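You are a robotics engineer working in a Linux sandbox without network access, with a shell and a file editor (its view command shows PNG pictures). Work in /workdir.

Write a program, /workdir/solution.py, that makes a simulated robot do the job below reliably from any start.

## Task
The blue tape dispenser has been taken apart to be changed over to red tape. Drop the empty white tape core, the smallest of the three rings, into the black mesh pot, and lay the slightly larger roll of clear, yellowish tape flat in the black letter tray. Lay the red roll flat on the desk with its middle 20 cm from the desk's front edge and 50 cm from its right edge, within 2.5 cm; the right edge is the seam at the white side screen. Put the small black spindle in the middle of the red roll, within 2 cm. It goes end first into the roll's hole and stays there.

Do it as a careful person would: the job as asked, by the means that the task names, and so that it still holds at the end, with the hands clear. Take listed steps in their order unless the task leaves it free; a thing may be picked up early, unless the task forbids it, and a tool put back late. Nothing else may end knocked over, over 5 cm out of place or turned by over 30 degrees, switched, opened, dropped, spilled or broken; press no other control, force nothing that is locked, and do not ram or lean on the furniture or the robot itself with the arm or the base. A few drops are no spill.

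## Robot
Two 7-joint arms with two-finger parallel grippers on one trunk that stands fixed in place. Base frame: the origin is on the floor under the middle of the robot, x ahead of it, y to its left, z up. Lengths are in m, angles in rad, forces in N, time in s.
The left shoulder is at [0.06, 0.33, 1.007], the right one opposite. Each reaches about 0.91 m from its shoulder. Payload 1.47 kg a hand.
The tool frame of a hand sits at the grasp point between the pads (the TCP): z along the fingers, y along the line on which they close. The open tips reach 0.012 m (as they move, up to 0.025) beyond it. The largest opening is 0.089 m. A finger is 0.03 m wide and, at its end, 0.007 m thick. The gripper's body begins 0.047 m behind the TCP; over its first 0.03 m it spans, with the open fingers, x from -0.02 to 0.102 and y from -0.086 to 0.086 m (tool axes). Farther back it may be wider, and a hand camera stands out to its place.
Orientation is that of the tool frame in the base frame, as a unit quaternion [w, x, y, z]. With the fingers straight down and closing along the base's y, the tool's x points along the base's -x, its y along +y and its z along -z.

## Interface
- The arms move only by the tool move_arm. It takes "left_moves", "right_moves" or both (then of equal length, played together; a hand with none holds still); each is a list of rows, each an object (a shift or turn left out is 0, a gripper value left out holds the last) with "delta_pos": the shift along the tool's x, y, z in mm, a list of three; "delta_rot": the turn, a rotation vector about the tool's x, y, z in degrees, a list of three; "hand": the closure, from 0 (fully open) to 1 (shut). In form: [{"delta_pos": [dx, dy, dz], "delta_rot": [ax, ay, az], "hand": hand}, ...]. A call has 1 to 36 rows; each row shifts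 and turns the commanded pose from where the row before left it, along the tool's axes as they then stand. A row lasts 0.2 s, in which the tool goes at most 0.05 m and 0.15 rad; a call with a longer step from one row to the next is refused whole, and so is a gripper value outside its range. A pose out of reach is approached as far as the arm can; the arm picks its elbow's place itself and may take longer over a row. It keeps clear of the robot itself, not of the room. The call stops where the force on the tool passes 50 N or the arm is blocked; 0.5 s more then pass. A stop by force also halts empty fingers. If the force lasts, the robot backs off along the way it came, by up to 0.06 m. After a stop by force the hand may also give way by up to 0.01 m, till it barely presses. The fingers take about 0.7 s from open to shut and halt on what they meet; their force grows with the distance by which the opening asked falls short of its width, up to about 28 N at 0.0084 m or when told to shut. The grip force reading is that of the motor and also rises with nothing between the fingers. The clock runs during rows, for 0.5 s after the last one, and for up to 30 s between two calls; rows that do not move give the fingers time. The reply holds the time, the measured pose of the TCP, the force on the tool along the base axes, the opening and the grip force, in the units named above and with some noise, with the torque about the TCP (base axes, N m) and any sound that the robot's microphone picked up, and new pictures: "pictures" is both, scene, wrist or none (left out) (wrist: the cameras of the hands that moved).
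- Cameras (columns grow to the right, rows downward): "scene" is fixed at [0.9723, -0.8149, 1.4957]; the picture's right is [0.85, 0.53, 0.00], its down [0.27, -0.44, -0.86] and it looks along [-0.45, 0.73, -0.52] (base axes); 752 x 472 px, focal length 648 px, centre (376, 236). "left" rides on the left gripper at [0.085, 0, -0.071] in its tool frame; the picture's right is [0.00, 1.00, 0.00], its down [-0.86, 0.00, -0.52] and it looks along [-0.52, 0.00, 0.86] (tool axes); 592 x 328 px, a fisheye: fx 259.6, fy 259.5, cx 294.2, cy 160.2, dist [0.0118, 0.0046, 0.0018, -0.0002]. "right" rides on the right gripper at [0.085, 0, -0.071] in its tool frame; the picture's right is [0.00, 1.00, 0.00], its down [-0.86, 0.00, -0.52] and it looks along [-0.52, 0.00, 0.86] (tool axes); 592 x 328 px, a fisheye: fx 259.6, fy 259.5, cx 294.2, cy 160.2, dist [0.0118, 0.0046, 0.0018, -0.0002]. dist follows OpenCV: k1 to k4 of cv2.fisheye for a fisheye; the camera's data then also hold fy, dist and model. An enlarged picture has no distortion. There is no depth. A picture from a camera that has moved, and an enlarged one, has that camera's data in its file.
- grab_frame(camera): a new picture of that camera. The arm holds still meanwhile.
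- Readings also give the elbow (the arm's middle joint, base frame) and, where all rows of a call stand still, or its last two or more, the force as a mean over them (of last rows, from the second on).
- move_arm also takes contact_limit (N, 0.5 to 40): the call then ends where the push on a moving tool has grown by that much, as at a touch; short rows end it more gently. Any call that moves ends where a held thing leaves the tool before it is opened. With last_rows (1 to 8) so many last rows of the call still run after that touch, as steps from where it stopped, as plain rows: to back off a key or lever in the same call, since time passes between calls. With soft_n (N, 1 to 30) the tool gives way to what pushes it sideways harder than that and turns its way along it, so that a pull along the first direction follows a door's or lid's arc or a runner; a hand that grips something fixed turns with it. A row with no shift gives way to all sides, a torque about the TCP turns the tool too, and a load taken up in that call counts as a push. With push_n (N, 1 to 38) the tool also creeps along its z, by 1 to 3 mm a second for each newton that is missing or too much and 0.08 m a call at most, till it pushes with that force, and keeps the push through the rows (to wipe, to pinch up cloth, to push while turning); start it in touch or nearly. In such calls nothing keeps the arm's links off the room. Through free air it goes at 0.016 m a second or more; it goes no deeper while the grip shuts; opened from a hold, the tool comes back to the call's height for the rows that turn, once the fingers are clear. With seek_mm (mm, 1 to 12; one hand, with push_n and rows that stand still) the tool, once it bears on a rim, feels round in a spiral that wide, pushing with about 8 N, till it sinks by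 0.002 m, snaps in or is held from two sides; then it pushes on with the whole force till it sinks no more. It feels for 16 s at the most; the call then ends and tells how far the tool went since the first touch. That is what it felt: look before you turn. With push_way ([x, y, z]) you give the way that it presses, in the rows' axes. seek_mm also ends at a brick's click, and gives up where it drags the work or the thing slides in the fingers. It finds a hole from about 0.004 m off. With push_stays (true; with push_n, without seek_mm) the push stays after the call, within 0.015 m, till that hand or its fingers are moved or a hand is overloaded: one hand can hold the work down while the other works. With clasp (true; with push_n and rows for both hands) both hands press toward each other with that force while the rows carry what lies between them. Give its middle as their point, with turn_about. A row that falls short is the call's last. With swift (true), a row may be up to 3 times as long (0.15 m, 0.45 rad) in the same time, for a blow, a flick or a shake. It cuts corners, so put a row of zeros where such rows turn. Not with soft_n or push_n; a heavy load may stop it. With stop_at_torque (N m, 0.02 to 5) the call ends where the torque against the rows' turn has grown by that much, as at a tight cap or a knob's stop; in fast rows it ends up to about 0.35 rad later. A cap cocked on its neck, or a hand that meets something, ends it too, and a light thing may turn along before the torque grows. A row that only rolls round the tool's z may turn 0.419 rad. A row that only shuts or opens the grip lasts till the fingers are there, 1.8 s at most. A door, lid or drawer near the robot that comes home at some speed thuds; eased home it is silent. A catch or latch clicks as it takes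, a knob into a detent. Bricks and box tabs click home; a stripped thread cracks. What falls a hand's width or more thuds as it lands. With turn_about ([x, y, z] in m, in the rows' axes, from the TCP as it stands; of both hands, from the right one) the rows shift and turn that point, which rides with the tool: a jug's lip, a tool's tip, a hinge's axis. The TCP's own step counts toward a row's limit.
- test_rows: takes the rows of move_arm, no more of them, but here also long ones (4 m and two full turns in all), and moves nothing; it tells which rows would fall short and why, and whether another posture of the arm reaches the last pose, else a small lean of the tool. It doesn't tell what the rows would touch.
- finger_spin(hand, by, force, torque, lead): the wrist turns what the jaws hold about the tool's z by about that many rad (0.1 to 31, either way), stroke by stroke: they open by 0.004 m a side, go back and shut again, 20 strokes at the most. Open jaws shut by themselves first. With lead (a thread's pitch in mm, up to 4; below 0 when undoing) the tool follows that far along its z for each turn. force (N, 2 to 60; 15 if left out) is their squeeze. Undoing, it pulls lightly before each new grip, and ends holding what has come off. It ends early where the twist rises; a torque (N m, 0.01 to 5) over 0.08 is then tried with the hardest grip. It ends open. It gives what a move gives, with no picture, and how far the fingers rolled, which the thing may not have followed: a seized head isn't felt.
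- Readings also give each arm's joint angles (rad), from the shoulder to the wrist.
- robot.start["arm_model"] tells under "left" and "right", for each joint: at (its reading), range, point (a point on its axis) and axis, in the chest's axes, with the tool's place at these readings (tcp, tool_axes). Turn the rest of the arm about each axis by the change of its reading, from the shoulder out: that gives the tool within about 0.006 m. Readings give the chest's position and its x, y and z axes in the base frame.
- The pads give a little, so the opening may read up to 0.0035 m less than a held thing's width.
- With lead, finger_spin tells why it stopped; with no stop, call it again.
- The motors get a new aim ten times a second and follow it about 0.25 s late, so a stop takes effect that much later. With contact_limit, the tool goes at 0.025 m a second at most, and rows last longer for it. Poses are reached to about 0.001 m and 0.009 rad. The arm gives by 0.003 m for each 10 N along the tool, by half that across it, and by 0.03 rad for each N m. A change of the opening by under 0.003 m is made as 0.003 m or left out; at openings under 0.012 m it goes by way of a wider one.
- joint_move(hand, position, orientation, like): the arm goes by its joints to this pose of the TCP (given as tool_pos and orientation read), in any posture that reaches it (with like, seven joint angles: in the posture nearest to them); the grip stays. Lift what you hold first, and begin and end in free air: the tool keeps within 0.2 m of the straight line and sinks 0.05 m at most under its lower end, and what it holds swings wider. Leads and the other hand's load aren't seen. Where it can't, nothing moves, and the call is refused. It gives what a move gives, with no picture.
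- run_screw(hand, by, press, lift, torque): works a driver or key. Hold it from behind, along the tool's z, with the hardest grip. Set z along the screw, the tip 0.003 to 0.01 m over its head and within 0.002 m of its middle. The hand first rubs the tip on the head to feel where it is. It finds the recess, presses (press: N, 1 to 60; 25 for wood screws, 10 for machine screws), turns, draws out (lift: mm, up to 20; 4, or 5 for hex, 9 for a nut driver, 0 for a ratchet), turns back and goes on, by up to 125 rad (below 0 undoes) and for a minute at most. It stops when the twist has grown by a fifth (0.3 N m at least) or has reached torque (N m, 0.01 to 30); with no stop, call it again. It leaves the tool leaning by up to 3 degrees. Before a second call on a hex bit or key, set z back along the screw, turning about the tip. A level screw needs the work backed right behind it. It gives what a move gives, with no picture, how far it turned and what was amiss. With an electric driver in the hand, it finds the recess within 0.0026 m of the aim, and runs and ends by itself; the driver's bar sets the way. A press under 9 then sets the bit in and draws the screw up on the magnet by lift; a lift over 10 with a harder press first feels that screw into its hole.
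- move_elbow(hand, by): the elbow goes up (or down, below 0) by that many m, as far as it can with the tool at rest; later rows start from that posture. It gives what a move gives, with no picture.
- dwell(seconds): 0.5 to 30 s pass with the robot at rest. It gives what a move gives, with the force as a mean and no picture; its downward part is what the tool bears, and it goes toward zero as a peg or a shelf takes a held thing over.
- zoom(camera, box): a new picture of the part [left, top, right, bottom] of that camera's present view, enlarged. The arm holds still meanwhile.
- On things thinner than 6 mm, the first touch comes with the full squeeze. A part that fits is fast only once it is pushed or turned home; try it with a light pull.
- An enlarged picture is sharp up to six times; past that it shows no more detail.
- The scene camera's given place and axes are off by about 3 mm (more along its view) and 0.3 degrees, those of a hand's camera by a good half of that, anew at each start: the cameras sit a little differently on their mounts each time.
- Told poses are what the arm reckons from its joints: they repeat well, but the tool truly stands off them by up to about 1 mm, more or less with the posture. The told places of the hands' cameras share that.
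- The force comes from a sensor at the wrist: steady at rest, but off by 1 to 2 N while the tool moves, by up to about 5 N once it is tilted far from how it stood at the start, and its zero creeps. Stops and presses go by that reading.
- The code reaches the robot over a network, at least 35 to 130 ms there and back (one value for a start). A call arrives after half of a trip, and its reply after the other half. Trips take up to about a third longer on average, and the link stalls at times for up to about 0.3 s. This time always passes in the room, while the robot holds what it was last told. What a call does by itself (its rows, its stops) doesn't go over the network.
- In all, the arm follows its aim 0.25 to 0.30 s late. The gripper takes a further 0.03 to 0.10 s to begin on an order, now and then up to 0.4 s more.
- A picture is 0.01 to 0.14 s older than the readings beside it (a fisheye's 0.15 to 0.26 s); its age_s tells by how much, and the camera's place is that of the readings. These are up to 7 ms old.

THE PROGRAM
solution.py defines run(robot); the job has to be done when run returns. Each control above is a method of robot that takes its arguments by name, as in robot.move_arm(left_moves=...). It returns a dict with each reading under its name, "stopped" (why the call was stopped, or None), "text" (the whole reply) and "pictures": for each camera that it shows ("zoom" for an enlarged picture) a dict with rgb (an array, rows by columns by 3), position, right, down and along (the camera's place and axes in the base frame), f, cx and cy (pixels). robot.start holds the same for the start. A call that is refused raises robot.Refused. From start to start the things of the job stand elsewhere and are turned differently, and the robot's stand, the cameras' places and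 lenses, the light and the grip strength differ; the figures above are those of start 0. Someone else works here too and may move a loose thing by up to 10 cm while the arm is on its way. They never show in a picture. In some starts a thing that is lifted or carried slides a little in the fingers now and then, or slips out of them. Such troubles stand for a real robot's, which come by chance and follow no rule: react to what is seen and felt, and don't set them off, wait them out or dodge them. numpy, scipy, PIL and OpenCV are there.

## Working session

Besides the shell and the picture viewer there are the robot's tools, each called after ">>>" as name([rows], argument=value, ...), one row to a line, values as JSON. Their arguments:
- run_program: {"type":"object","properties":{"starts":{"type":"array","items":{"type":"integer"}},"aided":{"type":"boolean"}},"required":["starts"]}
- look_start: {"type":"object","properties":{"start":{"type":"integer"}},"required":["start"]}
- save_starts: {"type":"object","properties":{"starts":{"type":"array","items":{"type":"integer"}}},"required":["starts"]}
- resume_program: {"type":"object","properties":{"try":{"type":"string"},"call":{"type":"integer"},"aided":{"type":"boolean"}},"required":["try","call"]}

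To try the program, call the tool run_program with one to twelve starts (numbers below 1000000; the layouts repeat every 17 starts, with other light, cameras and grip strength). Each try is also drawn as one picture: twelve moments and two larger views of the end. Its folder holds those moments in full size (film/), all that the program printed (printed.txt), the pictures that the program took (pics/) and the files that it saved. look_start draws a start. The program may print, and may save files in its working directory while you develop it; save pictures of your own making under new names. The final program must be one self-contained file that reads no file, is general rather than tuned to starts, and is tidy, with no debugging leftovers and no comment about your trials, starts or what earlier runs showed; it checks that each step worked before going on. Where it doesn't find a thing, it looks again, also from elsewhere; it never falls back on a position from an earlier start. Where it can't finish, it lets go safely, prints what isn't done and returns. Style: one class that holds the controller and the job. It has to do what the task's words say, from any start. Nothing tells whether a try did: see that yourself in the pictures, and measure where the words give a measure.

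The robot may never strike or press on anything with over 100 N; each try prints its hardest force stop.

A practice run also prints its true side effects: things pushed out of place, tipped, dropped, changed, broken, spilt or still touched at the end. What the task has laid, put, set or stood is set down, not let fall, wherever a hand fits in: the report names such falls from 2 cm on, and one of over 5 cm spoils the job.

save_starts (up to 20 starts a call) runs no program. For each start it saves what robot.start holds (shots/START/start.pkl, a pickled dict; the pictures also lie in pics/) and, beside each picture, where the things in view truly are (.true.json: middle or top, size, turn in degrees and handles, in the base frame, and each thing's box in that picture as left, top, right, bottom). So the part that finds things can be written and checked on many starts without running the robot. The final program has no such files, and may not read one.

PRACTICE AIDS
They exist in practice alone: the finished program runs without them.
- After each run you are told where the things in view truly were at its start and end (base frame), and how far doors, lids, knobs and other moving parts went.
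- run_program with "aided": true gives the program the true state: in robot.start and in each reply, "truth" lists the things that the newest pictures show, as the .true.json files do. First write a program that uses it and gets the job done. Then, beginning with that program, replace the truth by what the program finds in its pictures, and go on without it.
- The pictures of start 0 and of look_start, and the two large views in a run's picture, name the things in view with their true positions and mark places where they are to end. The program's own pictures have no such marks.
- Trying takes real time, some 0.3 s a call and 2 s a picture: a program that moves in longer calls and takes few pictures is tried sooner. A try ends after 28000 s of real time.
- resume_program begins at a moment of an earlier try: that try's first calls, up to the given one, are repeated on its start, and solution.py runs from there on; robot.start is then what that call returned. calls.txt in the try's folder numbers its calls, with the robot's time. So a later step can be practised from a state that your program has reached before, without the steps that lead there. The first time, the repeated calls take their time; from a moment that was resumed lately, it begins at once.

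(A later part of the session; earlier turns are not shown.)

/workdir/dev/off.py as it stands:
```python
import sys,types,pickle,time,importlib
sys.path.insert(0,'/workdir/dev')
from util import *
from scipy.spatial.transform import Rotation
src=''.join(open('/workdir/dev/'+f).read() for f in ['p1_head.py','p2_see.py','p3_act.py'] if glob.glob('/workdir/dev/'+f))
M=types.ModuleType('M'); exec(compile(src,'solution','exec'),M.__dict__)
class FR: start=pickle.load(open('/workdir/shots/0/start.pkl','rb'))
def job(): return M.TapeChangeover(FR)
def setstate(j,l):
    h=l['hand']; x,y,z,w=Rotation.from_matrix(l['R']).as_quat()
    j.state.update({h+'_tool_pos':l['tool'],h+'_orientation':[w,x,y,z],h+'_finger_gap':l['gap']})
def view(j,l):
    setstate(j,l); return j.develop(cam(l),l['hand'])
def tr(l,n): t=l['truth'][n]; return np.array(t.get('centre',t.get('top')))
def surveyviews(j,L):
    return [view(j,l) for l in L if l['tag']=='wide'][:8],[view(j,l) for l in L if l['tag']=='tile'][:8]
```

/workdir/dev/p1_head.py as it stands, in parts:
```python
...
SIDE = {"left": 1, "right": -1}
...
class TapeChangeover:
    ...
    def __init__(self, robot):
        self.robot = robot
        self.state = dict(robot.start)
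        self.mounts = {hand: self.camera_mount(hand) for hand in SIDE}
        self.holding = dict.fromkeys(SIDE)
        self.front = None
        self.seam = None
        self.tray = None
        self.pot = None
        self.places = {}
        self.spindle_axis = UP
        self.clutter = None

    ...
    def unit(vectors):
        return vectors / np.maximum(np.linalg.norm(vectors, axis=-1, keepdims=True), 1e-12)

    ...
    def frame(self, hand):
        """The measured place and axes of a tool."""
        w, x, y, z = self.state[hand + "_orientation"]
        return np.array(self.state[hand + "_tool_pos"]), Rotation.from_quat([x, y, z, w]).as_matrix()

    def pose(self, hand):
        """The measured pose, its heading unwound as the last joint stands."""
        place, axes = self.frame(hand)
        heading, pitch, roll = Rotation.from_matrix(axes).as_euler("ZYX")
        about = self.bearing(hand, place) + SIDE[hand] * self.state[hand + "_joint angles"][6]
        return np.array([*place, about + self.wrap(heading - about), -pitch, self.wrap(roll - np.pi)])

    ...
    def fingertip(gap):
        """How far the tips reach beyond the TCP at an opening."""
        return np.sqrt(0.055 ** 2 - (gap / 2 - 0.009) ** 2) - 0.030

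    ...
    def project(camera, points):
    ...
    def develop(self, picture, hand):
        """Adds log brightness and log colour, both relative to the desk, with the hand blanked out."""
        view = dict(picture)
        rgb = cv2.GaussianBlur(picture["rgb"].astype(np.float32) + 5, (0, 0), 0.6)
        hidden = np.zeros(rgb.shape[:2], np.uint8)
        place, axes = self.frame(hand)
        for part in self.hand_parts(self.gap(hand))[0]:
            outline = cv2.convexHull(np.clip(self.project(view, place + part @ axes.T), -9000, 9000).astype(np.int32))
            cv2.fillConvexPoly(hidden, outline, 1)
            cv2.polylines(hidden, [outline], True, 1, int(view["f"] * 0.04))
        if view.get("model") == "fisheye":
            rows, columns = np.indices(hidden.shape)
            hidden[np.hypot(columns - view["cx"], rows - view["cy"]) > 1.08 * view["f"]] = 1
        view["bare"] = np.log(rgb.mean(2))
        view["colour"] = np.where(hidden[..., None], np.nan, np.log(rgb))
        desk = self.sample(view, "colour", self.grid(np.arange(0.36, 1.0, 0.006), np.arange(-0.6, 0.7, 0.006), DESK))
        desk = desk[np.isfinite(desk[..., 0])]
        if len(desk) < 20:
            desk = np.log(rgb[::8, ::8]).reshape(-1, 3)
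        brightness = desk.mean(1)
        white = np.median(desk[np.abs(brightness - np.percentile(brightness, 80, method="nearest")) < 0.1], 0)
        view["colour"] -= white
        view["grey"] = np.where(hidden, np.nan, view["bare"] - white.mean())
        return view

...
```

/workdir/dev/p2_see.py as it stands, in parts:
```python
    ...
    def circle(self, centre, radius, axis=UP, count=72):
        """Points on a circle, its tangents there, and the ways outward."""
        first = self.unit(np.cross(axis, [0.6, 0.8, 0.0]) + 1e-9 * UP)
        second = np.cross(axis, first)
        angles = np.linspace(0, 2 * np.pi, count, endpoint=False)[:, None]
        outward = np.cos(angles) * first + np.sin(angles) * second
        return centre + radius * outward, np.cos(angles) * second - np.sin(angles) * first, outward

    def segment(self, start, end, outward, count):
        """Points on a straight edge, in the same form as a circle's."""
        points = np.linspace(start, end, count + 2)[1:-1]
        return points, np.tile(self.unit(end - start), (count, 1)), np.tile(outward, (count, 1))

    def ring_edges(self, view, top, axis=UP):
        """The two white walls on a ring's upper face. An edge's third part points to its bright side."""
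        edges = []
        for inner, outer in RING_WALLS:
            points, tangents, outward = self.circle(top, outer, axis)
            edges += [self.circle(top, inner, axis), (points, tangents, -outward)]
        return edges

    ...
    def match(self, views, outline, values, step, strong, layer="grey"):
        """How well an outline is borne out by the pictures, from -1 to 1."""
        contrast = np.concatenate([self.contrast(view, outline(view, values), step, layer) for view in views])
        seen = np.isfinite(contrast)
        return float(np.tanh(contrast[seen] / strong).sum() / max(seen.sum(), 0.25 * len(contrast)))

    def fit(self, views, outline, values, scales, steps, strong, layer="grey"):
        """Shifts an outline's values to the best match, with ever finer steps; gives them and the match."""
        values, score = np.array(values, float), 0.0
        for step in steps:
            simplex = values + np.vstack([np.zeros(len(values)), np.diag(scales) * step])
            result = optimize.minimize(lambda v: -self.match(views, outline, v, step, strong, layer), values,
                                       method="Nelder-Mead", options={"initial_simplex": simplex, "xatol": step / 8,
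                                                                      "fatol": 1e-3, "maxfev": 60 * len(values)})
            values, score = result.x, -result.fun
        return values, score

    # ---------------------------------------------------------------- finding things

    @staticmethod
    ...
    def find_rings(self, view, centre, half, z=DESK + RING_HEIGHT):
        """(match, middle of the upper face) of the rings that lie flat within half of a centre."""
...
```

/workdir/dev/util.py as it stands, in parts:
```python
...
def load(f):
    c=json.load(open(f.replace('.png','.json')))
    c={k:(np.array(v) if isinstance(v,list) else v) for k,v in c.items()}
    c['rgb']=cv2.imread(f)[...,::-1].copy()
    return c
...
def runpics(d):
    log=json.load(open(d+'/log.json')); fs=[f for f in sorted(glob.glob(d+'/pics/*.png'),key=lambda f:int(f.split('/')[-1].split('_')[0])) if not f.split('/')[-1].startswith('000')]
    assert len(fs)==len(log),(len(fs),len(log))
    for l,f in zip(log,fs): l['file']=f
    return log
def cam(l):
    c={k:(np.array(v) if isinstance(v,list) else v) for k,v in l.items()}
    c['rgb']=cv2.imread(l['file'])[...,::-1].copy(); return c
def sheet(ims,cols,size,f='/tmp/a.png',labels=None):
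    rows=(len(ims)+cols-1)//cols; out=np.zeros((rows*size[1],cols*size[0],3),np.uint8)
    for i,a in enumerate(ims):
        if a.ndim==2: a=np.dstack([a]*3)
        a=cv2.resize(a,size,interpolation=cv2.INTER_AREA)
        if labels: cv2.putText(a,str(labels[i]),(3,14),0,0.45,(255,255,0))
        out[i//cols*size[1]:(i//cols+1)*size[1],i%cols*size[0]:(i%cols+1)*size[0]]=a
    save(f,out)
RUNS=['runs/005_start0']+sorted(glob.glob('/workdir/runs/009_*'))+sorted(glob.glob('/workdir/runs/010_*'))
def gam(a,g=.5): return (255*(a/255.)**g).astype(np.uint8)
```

View /tmp/a.png

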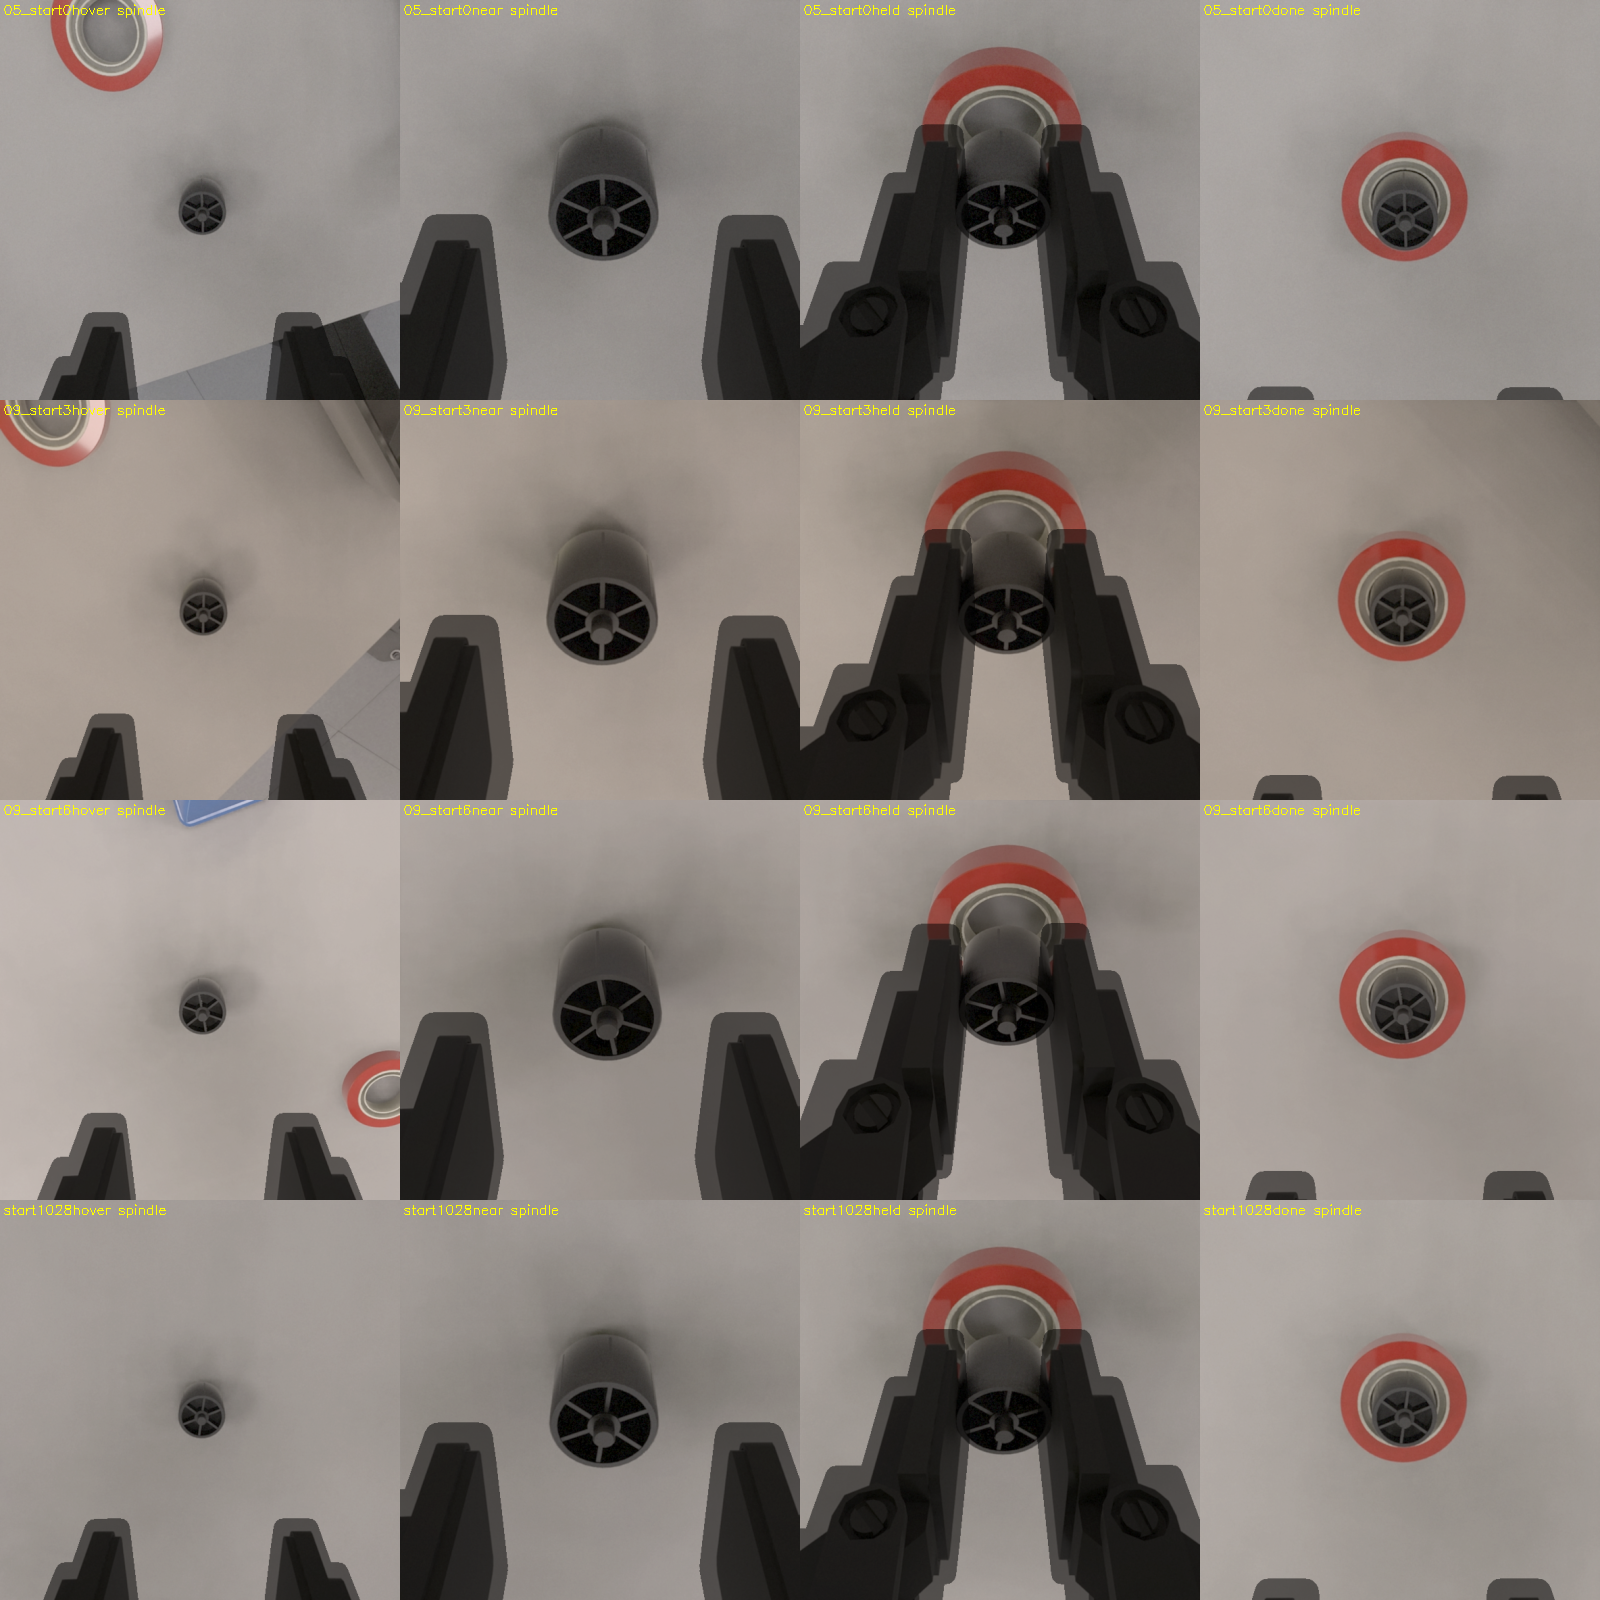

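```bash
cd /workdir; cat > /tmp/t8.py <<'E'
import sys; sys.path.insert(0,"/workdir/dev")
from off import *
from scipy import optimize
R=[]
ims=[]
for d in RUNS:
    L=runpics(d); j=job(); ls=[x for x in L if x['tag']=='near spindle']
    if not ls: continue
    l=ls[-1]; v=view(j,l); c=tr(l,'spindle')
    # bore circle at assumed height
    def bore(view,p): return [j.circle(np.array([p[0],p[1],.7755]),p[2])]
    p,s=j.fit([v],bore,[c[0],c[1],.0105],(1,1,.5),(.001,.0004,.0002),.4)
    def outer(view,q):
        P,T,O=j.circle(np.array([p[0],p[1],.7755]),q[0]); m=np.sum(O*(view['position']-P),1)<0
        return [(P[m],T[m],O[m])]
    q,s2=j.fit([v],outer,[.012],(1,),(.0005,.0002),.6)
    def side(view,q):
        ce=np.array([p[0],p[1],.765]); ac=j.unit(np.cross(M.UP,view['position']-ce))
        return [j.segment(ce+e*q[0]*ac-.005*M.UP,ce+e*q[0]*ac+.005*M.UP,e*ac,12) for e in(1,-1)]
    r,s3=j.fit([v],side,[.012],(1,),(.0005,.0002),.6)
    def pin(view,z): 
        P,T,O=j.circle(np.array([p[0],p[1],z[0]]),z[1]); m=np.sum(O*(view['position']-P),1)<.03
        return [(P[m],T[m],-O[m])]
    z,s4=j.fit([v],pin,[.780,.0022],(1,.3),(.0005,.0002),.4)
    def bot(view,z):
        P,T,O=j.circle(np.array([p[0],p[1],z[0]]),q[0]); m=np.sum(O*(view['position']-P),1)>0.02
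        return [(P[m],T[m],O[m])]
    b,s5=j.fit([v],bot,[.7545],(1,),(.001,.0005,.0002),.3)
    print(d[-9:],np.round((p[:2]-c[:2])*1000,1),'bore %.2f %.2f out %.2f %.2f side %.2f %.2f pin %.1f %.2f %.2f bot %.1f %.2f'%(p[2]*1000,s,q[0]*1000,s2,r[0]*1000,s3,z[0]*1000,z[1]*1000,s4,b[0]*1000,s5))
    if len(ims)<2: ims.append(gam(v['rgb'],.45)[150:430,160:440])
l=[x for x in runpics(RUNS[3]) if x['tag']=='held spindle'][-1]; ims.append(gam(cam(l)['rgb'],.45)[110:390,160:440])
sheet(ims,3,(560,560))
E
python3 /tmp/t8.py
```

```text
05_start0 [ 0.3 -0. ] bore 10.05 0.95 out 11.31 0.70 side 11.81 0.73 pin 780.2 2.21 0.88 bot 751.4 0.30
09_start1 [ 0.5 -0.2] bore 10.54 0.66 out 9.38 0.75 side 11.90 0.70 pin 778.8 2.30 0.61 bot 751.0 0.27
09_start2 [ 2.2 -3.3] bore 10.07 0.96 out 11.31 0.72 side 11.83 0.77 pin 780.2 2.19 0.86 bot 751.5 0.29
09_start3 [0.7 1.3] bore 10.76 0.68 out 9.58 0.71 side 12.61 0.42 pin 779.0 2.34 0.76 bot 750.5 0.28
09_start4 [1.5 0.6] bore 10.16 0.95 out 11.53 0.76 side 11.89 0.79 pin 780.3 2.17 0.89 bot 752.1 0.36
09_start5 [-3.6 -0.3] bore 10.45 0.95 out 11.81 0.74 side 12.33 0.74 pin 780.3 2.41 0.89 bot 750.8 0.34
09_start6 [-0.5 -0.5] bore 10.56 0.70 out 9.44 0.73 side 11.64 0.47 pin 779.1 2.27 0.66 bot 751.1 0.29
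09_start7 [-0.1 -1.3] bore 10.64 0.58 out 9.43 0.67 side 12.09 0.62 pin 777.4 2.64 0.59 bot 749.7 0.32
09_start9 [1.1 2.2] bore 10.09 0.95 out 11.40 0.80 side 11.83 0.70 pin 780.0 2.39 0.88 bot 751.2 0.26
start1028 [ 0.7 -0.2] bore 10.06 0.95 out 11.35 0.72 side 11.77 0.74 pin 780.2 2.22 0.90 bot 752.0 0.35
start1030 [-0.4 -1.7] bore 10.11 0.96 out 11.39 0.76 side 11.93 0.77 pin 779.1 2.76 0.83 bot 751.4 0.32
start1031 [ 2.4 -1. ] bore 10.08 0.95 out 11.36 0.80 side 11.81 0.72 pin 780.5 2.08 0.84 bot 758.5 0.35
start1032 [-1.4 -2. ] bore 10.68 0.67 out 9.46 0.80 side 12.03 0.73 pin 778.1 2.74 0.85 bot 751.0 0.27
start1033 [-0.9  0.3] bore 10.85 0.67 out 9.58 0.73 side 12.58 0.41 pin 779.7 1.82 0.72 bot 753.3 0.20
start1034 [-1.2  1.4] bore 10.42 0.96 out 11.72 0.76 side 12.30 0.74 pin 780.2 2.39 0.91 bot 757.7 0.28
start1036 [ 3.3 -0. ] bore 9.98 0.96 out 11.24 0.74 side 11.73 0.78 pin 780.2 2.22 0.88 bot 751.8 0.36
```

View /tmp/a.png

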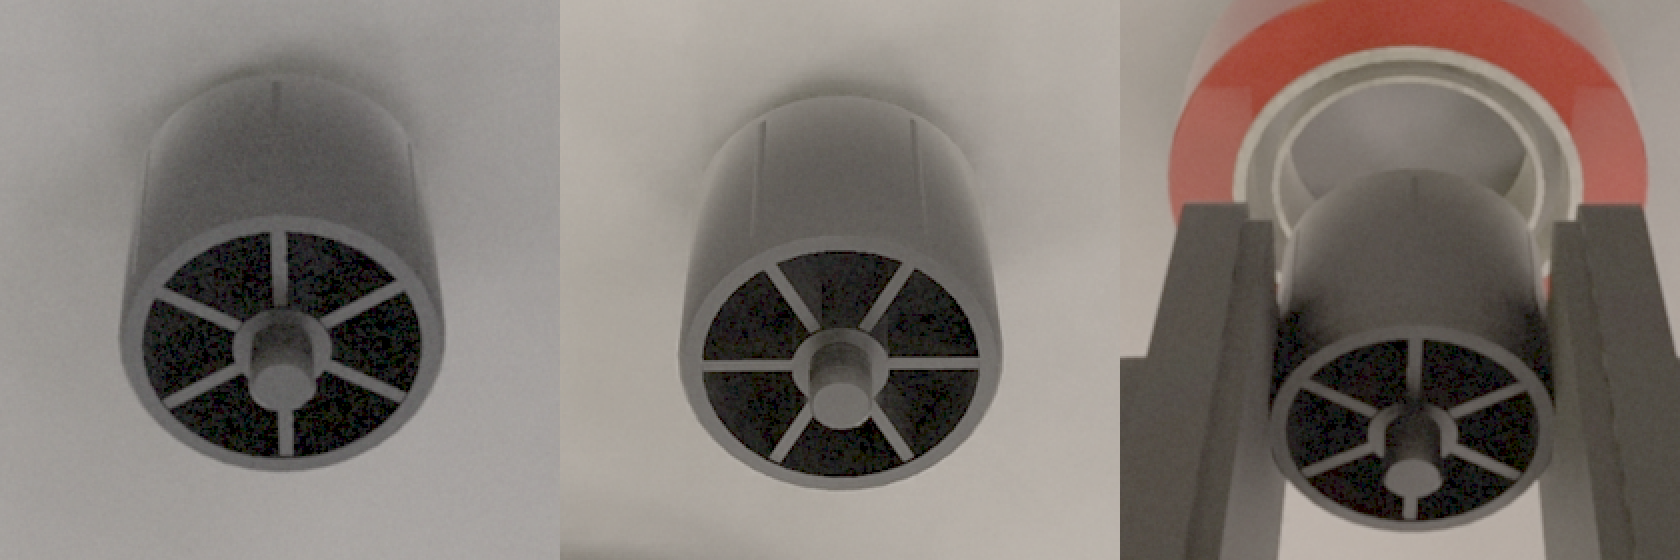

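```bash
cd /workdir; cat > /tmp/t9.py <<'E'
import sys; sys.path.insert(0,"/workdir/dev")
from off import *
ims=[]
for d,tag,i in[(RUNS[0],'wide',1),(RUNS[2],'wide',6),(RUNS[0],'near core',0),(RUNS[2],'hover red',0)]:
    L=runpics(d); j=job(); l=[x for x in L if x['tag']==tag][i]; v=view(j,l)
    k=4 if tag=='wide' else 2
    im=cv2.resize(gam(v['rgb'],.45),None,fx=k,fy=k,interpolation=cv2.INTER_CUBIC)
    p,R=np.array(l['tool']),np.array(l['R']); g=l['gap']; t=j.fingertip(g)
    for s in(1,-1):
        P=np.array([[.016,g/2+.007,t-.02],[.016,g/2+.007,t],[.016,g/2,t],[-.016,g/2,t],[-.016,g/2,t-.039]])*[1,s,1]
        P=np.vstack([np.linspace(a,b,10) for a,b in zip(P,P[1:])])
        uv=(j.project(v,p+P@R.T)+.5)*k-.5
        cv2.polylines(im,[np.round(uv).astype(np.int32)],False,(255,0,0),1)
    ims.append(im[700:1300,580:1780] if tag=='wide' else im[584:1184])
sheet(ims,2,(900,450))
E
python3 /tmp/t9.py
```

```text
(no output)
```

View /tmp/a.png

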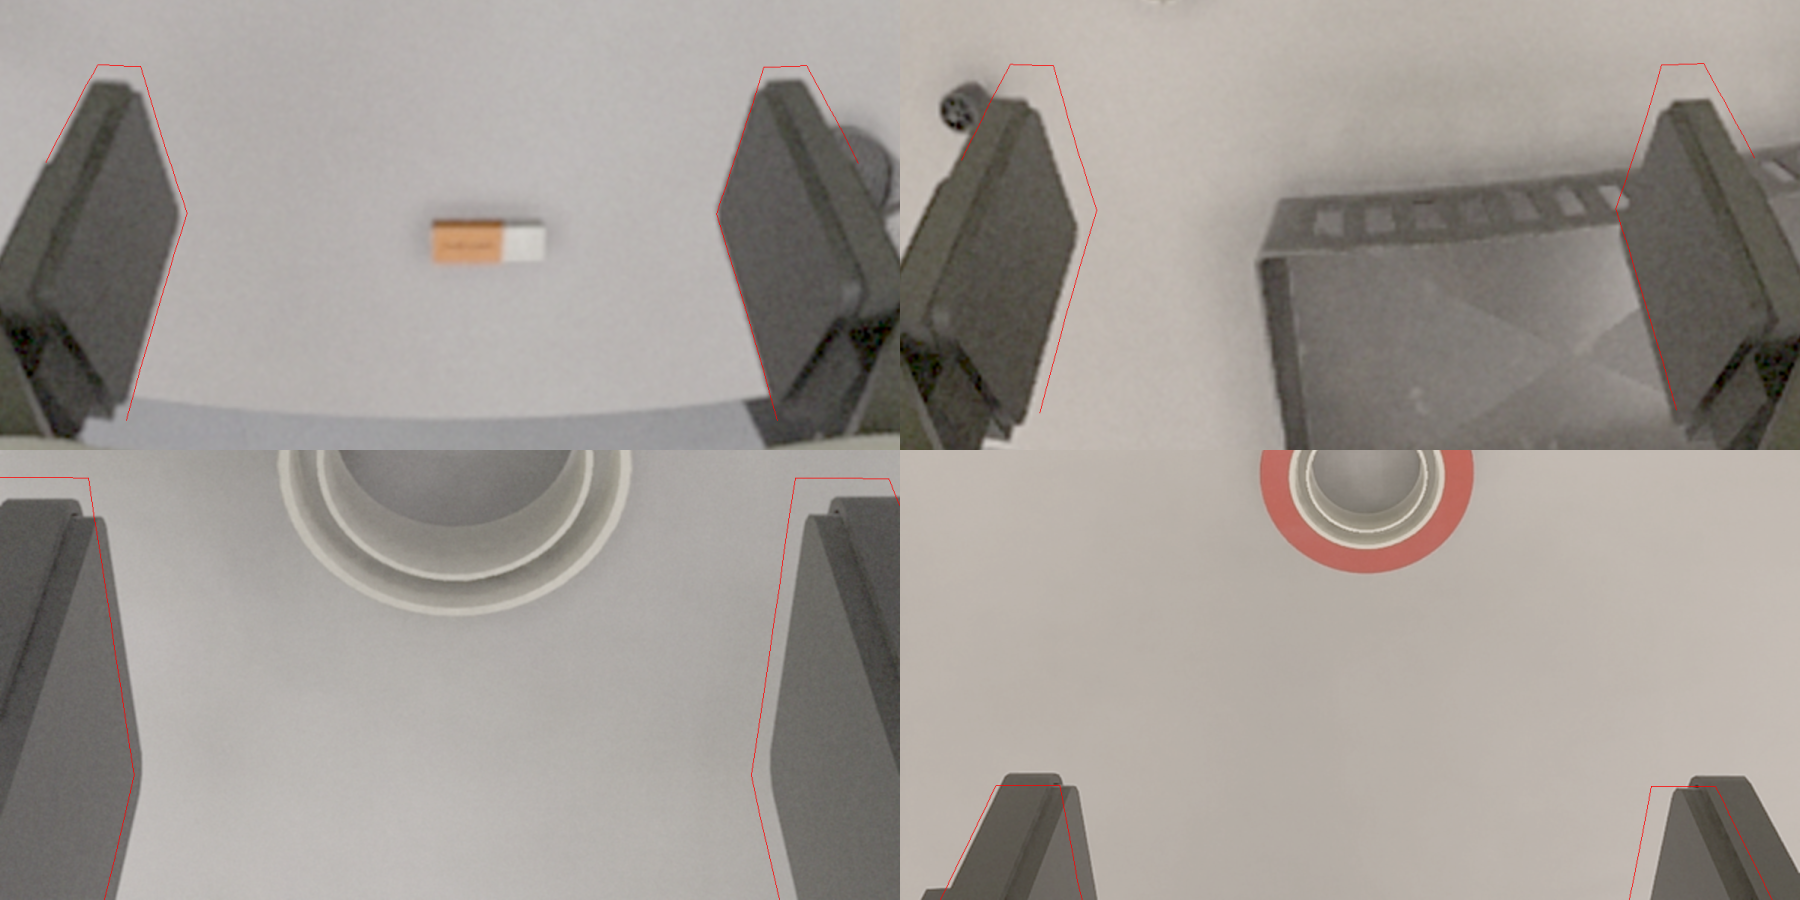

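```bash
cd /workdir; cat > /tmp/t10.py <<'E'
import sys; sys.path.insert(0,"/workdir/dev")
from off import *
from scipy import optimize
j=job()
def edges(view,shift,q):
    place,axes=view['tool']; h=view['gap']/2; tip=j.fingertip(view['gap'])+q[4]
    xa,xb,d,th=q[:4]; out=[]
    for s in(1,-1):
        for a,b,o,n in[((xa,h+.0025,tip),(xa,h+th-.001,tip),(1,0,1),10),((xb-.002,h,tip-d),(-xb+.002,h,tip-d),(0,-1,0),12),((-xb,h,tip-.004),(-xb,h,tip-.030),(0,-1,0),12),((xa,h+th,tip-.002),(xa,h+th,tip-.016),(0,1,0),8)]:
            a,b,o=(axes@(np.array(p)*[1,s,1]) for p in(a,b,o))
            out.append(j.segment(place+a-axes@shift,place+b-axes@shift,o,n))
    return out
C=[]
for d in RUNS:
    L=runpics(d)
    for hand in('left','right'):
        V=[]
        for l in[x for x in L if x['tag']=='wide' and x['hand']==hand][:4]:
            v=view(j,l); v['tool']=(np.array(l['tool']),np.array(l['R'])); v['gap']=l['gap']; V.append(v)
        C.append([d,hand,V,np.zeros(3),L])
q=np.array([.015,.014,.001,.007,-.0005])
for it in range(3):
    for c in C:
        c[3],s=j.fit(c[2],lambda v,sh:edges(v,sh,q),c[3],(1,1,1),(.004,.002,.001,.0005) if it==0 else (.001,.0005),1.0,'bare'); c[5:]=[s]
    D=np.array([c[3] for c in C]); print('mean',D.mean(0)*1000,'std',D.std(0)*1000,'score',np.round(np.percentile([c[5] for c in C],[0,50,100]),2))
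    m=D.mean(0)
    for c in C: c[3]=c[3]-m
    f=lambda q:-np.mean([j.match(c[2][:2],lambda v,sh:edges(v,sh,q),c[3],.0007,1.0,'bare') for c in C])
    r=optimize.minimize(f,q,method='Nelder-Mead',options={'initial_simplex':q+np.vstack([np.zeros(5),np.eye(5)*.0007]),'maxfev':120}); q=r.x; print(q*1000,r.fun)
pickle.dump({(c[0],c[1]):c[3] for c in C},open('/tmp/delta.pkl','wb'))
E0=[];E1=[]
for d,hand,V,sh,L,s in C:
    for l in L:
        if l['hand']==hand and l['tag'] in('near core','near red','near clear'):
            v=view(j,l); t=tr(l,l['tag'][5:])+[0,0,.006]; R=np.array(l['R'])
            rs=j.find_rings(v,t,.02)
            if rs: e=R.T@(rs[0][1]-t); E0.append(e); E1.append(e+sh)
for E in(E0,E1): print(len(E),np.mean(E,0)*1000,np.std(E,0)*1000,np.abs(E).max(0)*1000)
E
timeout 570 python3 /tmp/t10.py
```

```text
mean [-0.18737849  0.52107932  0.55401681] std [1.51838787 1.16877829 2.17857428] score [0.45 0.56 0.66]
[14.54600969 14.04905125  0.47074912  7.83672468 -0.70930491] -0.5778426576395329
mean [-0.17707358  0.50424864  0.18878998] std [1.53466147 1.17322667 2.18525956] score [0.49 0.6  0.69]
[18.02007935 13.9093376  -3.56962259  5.35742155 -4.8949707 ] -0.5818618178701535
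mean [-0.08063782  0.49431169 -0.03699274] std [1.50352805 1.15870294 2.14702791] score [0.49 0.6  0.7 ]
[18.01765105 13.9878016  -3.58768986  5.306689   -4.75515717] -0.5853005964882901
48 [ 0.27939172 -0.2791872   1.00408399] [1.41108942 1.38288774 1.8337992 ] [2.71797591 3.53097147 4.27874274]
48 [ 0.12812087 -0.39059729  0.96093079] [0.7106989  0.5849614  0.82065678] [2.08741139 1.76953206 2.984036  ]
```

```bash
cd /workdir; python3 - <<'E'
s=open('dev/p2_see.py').read()
s=s.replace('''    def ring_edges(self''','''    def finger_edges(self, view, shift):
        """The outline of the fingers' ends, as seen by a camera that is shifted on its mount."""
        place, axes, gap = view["hand"]
        inner, outer, tip = gap / 2, gap / 2 + 0.0078, self.fingertip(gap) - 0.0007
        lines = np.array([((0.0145, inner + 0.0025, tip), (0.0145, outer - 0.001, tip), (1, 0, 1)),
                          ((0.012, inner, tip - 0.0005), (-0.012, inner, tip - 0.0005), (0, -1, 0)),
                          ((-0.014, inner, tip - 0.004), (-0.014, inner, tip - 0.030), (0, -1, 0)),
                          ((0.0145, outer, tip - 0.002), (0.0145, outer, tip - 0.016), (0, 1, 0))])
        origin = place - axes @ shift
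        return [self.segment(origin + start, origin + end, outward, 10)
                for start, end, outward in np.vstack([lines, lines * [1, -1, 1]]) @ axes.T]

    def ring_edges(self''')
s=s.replace('''    # ---------------------------------------------------------------- finding things
''','''    def calibrate(self, hand, views, also):
        """Finds how far a hand's camera sits off its told place, by its fingers, and corrects its views."""
        shift, score = self.fit(views, self.finger_edges, np.zeros(3), (1, 1, 1), (0.004, 0.002, 0.001, 0.0005),
                                1.0, "bare")
        if score > 0.25 and np.linalg.norm(self.shifts[hand] + shift) < 0.012:
            self.shifts[hand] += shift
            for view in views + also:
                view["position"] = view["position"] + view["hand"][1] @ shift

    # ---------------------------------------------------------------- finding things
''')
open('dev/p2_see.py','w').write(s)
s=open('dev/p1_head.py').read()
s=s.replace('''        self.holding = dict''','''        self.shifts = {hand: np.zeros(3) for hand in SIDE}
        self.holding = dict''')
s=s.replace('''        view = dict(picture)
        rgb =''','''        place, axes = self.frame(hand)
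        view = dict(picture, position=picture["position"] + axes @ self.shifts[hand], hand=(place, axes, self.gap(hand)))
        rgb =''')
s=s.replace('''        place, axes = self.frame(hand)
        for part in self.hand_parts''','''        for part in self.hand_parts''')
open('dev/p1_head.py','w').write(s)
s=open('dev/off.py').read()
s=s[:s.index('def surveyviews')]+'''def surveyviews(j,L):
    W,T=[view(j,l) for l in [l for l in L if l['tag']=='wide'][:8]],[view(j,l) for l in [l for l in L if l['tag']=='tile'][:8]]
    j.calibrate('left',W[:4],T[:4]); j.calibrate('right',W[4:],T[4:])
    return W,T
def caljob(d):
    f='/tmp/cal_'+d.split('/')[-1]+'.pkl'; j=job(); L=runpics(d)
    if not glob.glob(f): surveyviews(j,L); pickle.dump(j.shifts,open(f,'wb'))
    j.shifts=pickle.load(open(f,'rb')); return j,L
'''
open('dev/off.py','w').write(s)
E
cat > /tmp/t11.py <<'E'
import sys; sys.path.insert(0,"/workdir/dev")
from off import *
A=[];B=[]
for d in RUNS:
    j,L=caljob(d)
    for l in L:
        if l['tag'] in('near core','near red'):
            v=view(j,l); t=tr(l,l['tag'][5:])+[0,0,.006]
            rs=j.find_rings(v,t,.02)
            if not rs: continue
            top=rs[0][1]; dv=top-v['position']; top2=v['position']+dv*(.762-v['position'][2])/dv[2]; k=(.762-v['position'][2])/dv[2]
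            def ed(view,p):
                o=[]
                for a,b in(p[:2],p[2:]):
                    P,T,O=j.circle(top2,b); o+=[j.circle(top2,a),(P,T,-O)]
                return o
            r,s=j.fit([v],ed,np.ravel(M.RING_WALLS)*k,(.5,)*4,(.0003,.0002),.2)
            A.append([*r*1000,s,k,*(np.array(l['R']).T@(top2-t)*1000)])
        if l['tag']=='near spindle':
            v=view(j,l); c=tr(l,'spindle')
            def ed(view,p):
                ce=np.array([p[0],p[1],p[2]]); P,T,O=j.circle(ce,p[4]); m=np.sum(O*(view['position']-P),1)<0
                P2,T2,O2=j.circle(np.array([p[0],p[1],.78]),p[5]); m2=np.sum(O2*(view['position']-P2),1)<.03
                ac=j.unit(np.cross(M.UP,view['position']-ce)); ce=np.array([p[0],p[1],.765])
                return [j.circle(np.array(p[:3]),p[3]),(P[m],T[m],O[m])]+[j.segment(ce+e*p[6]*ac-.005*M.UP,ce+e*p[6]*ac+.005*M.UP,e*ac,12) for e in(1,-1)]+[(P2[m2],T2[m2],-O2[m2])]
            p,s=j.fit([v],lambda v,p:ed(v,[p[0],p[1],.7755,*p[2:]]),[c[0],c[1],.0102,.0115,.0022,.012],(1,1,.3,.3,.3,.3),(.0006,.0003,.0002),.6)
            B.append([*(np.array(l['R']).T@[*(p[:2]-c[:2]),0]*1000)[:2],*p[2:]*1000,s])
np.set_printoptions(precision=3,suppress=True)
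print(np.median(A,0),np.std(A,0)); print(np.median(B,0),np.std(B,0))
E
timeout 570 python3 /tmp/t11.py
```

```text
[12.638 13.548 15.825 17.31   0.789  0.994  0.815  0.236  0.   ] [0.088 0.076 0.232 0.112 0.08  0.006 0.536 0.411 0.08 ]
[ 0.526  0.369 10.061 11.454  2.417 11.845  0.839] [0.635 0.432 0.043 0.065 0.119 0.067 0.03 ]
```

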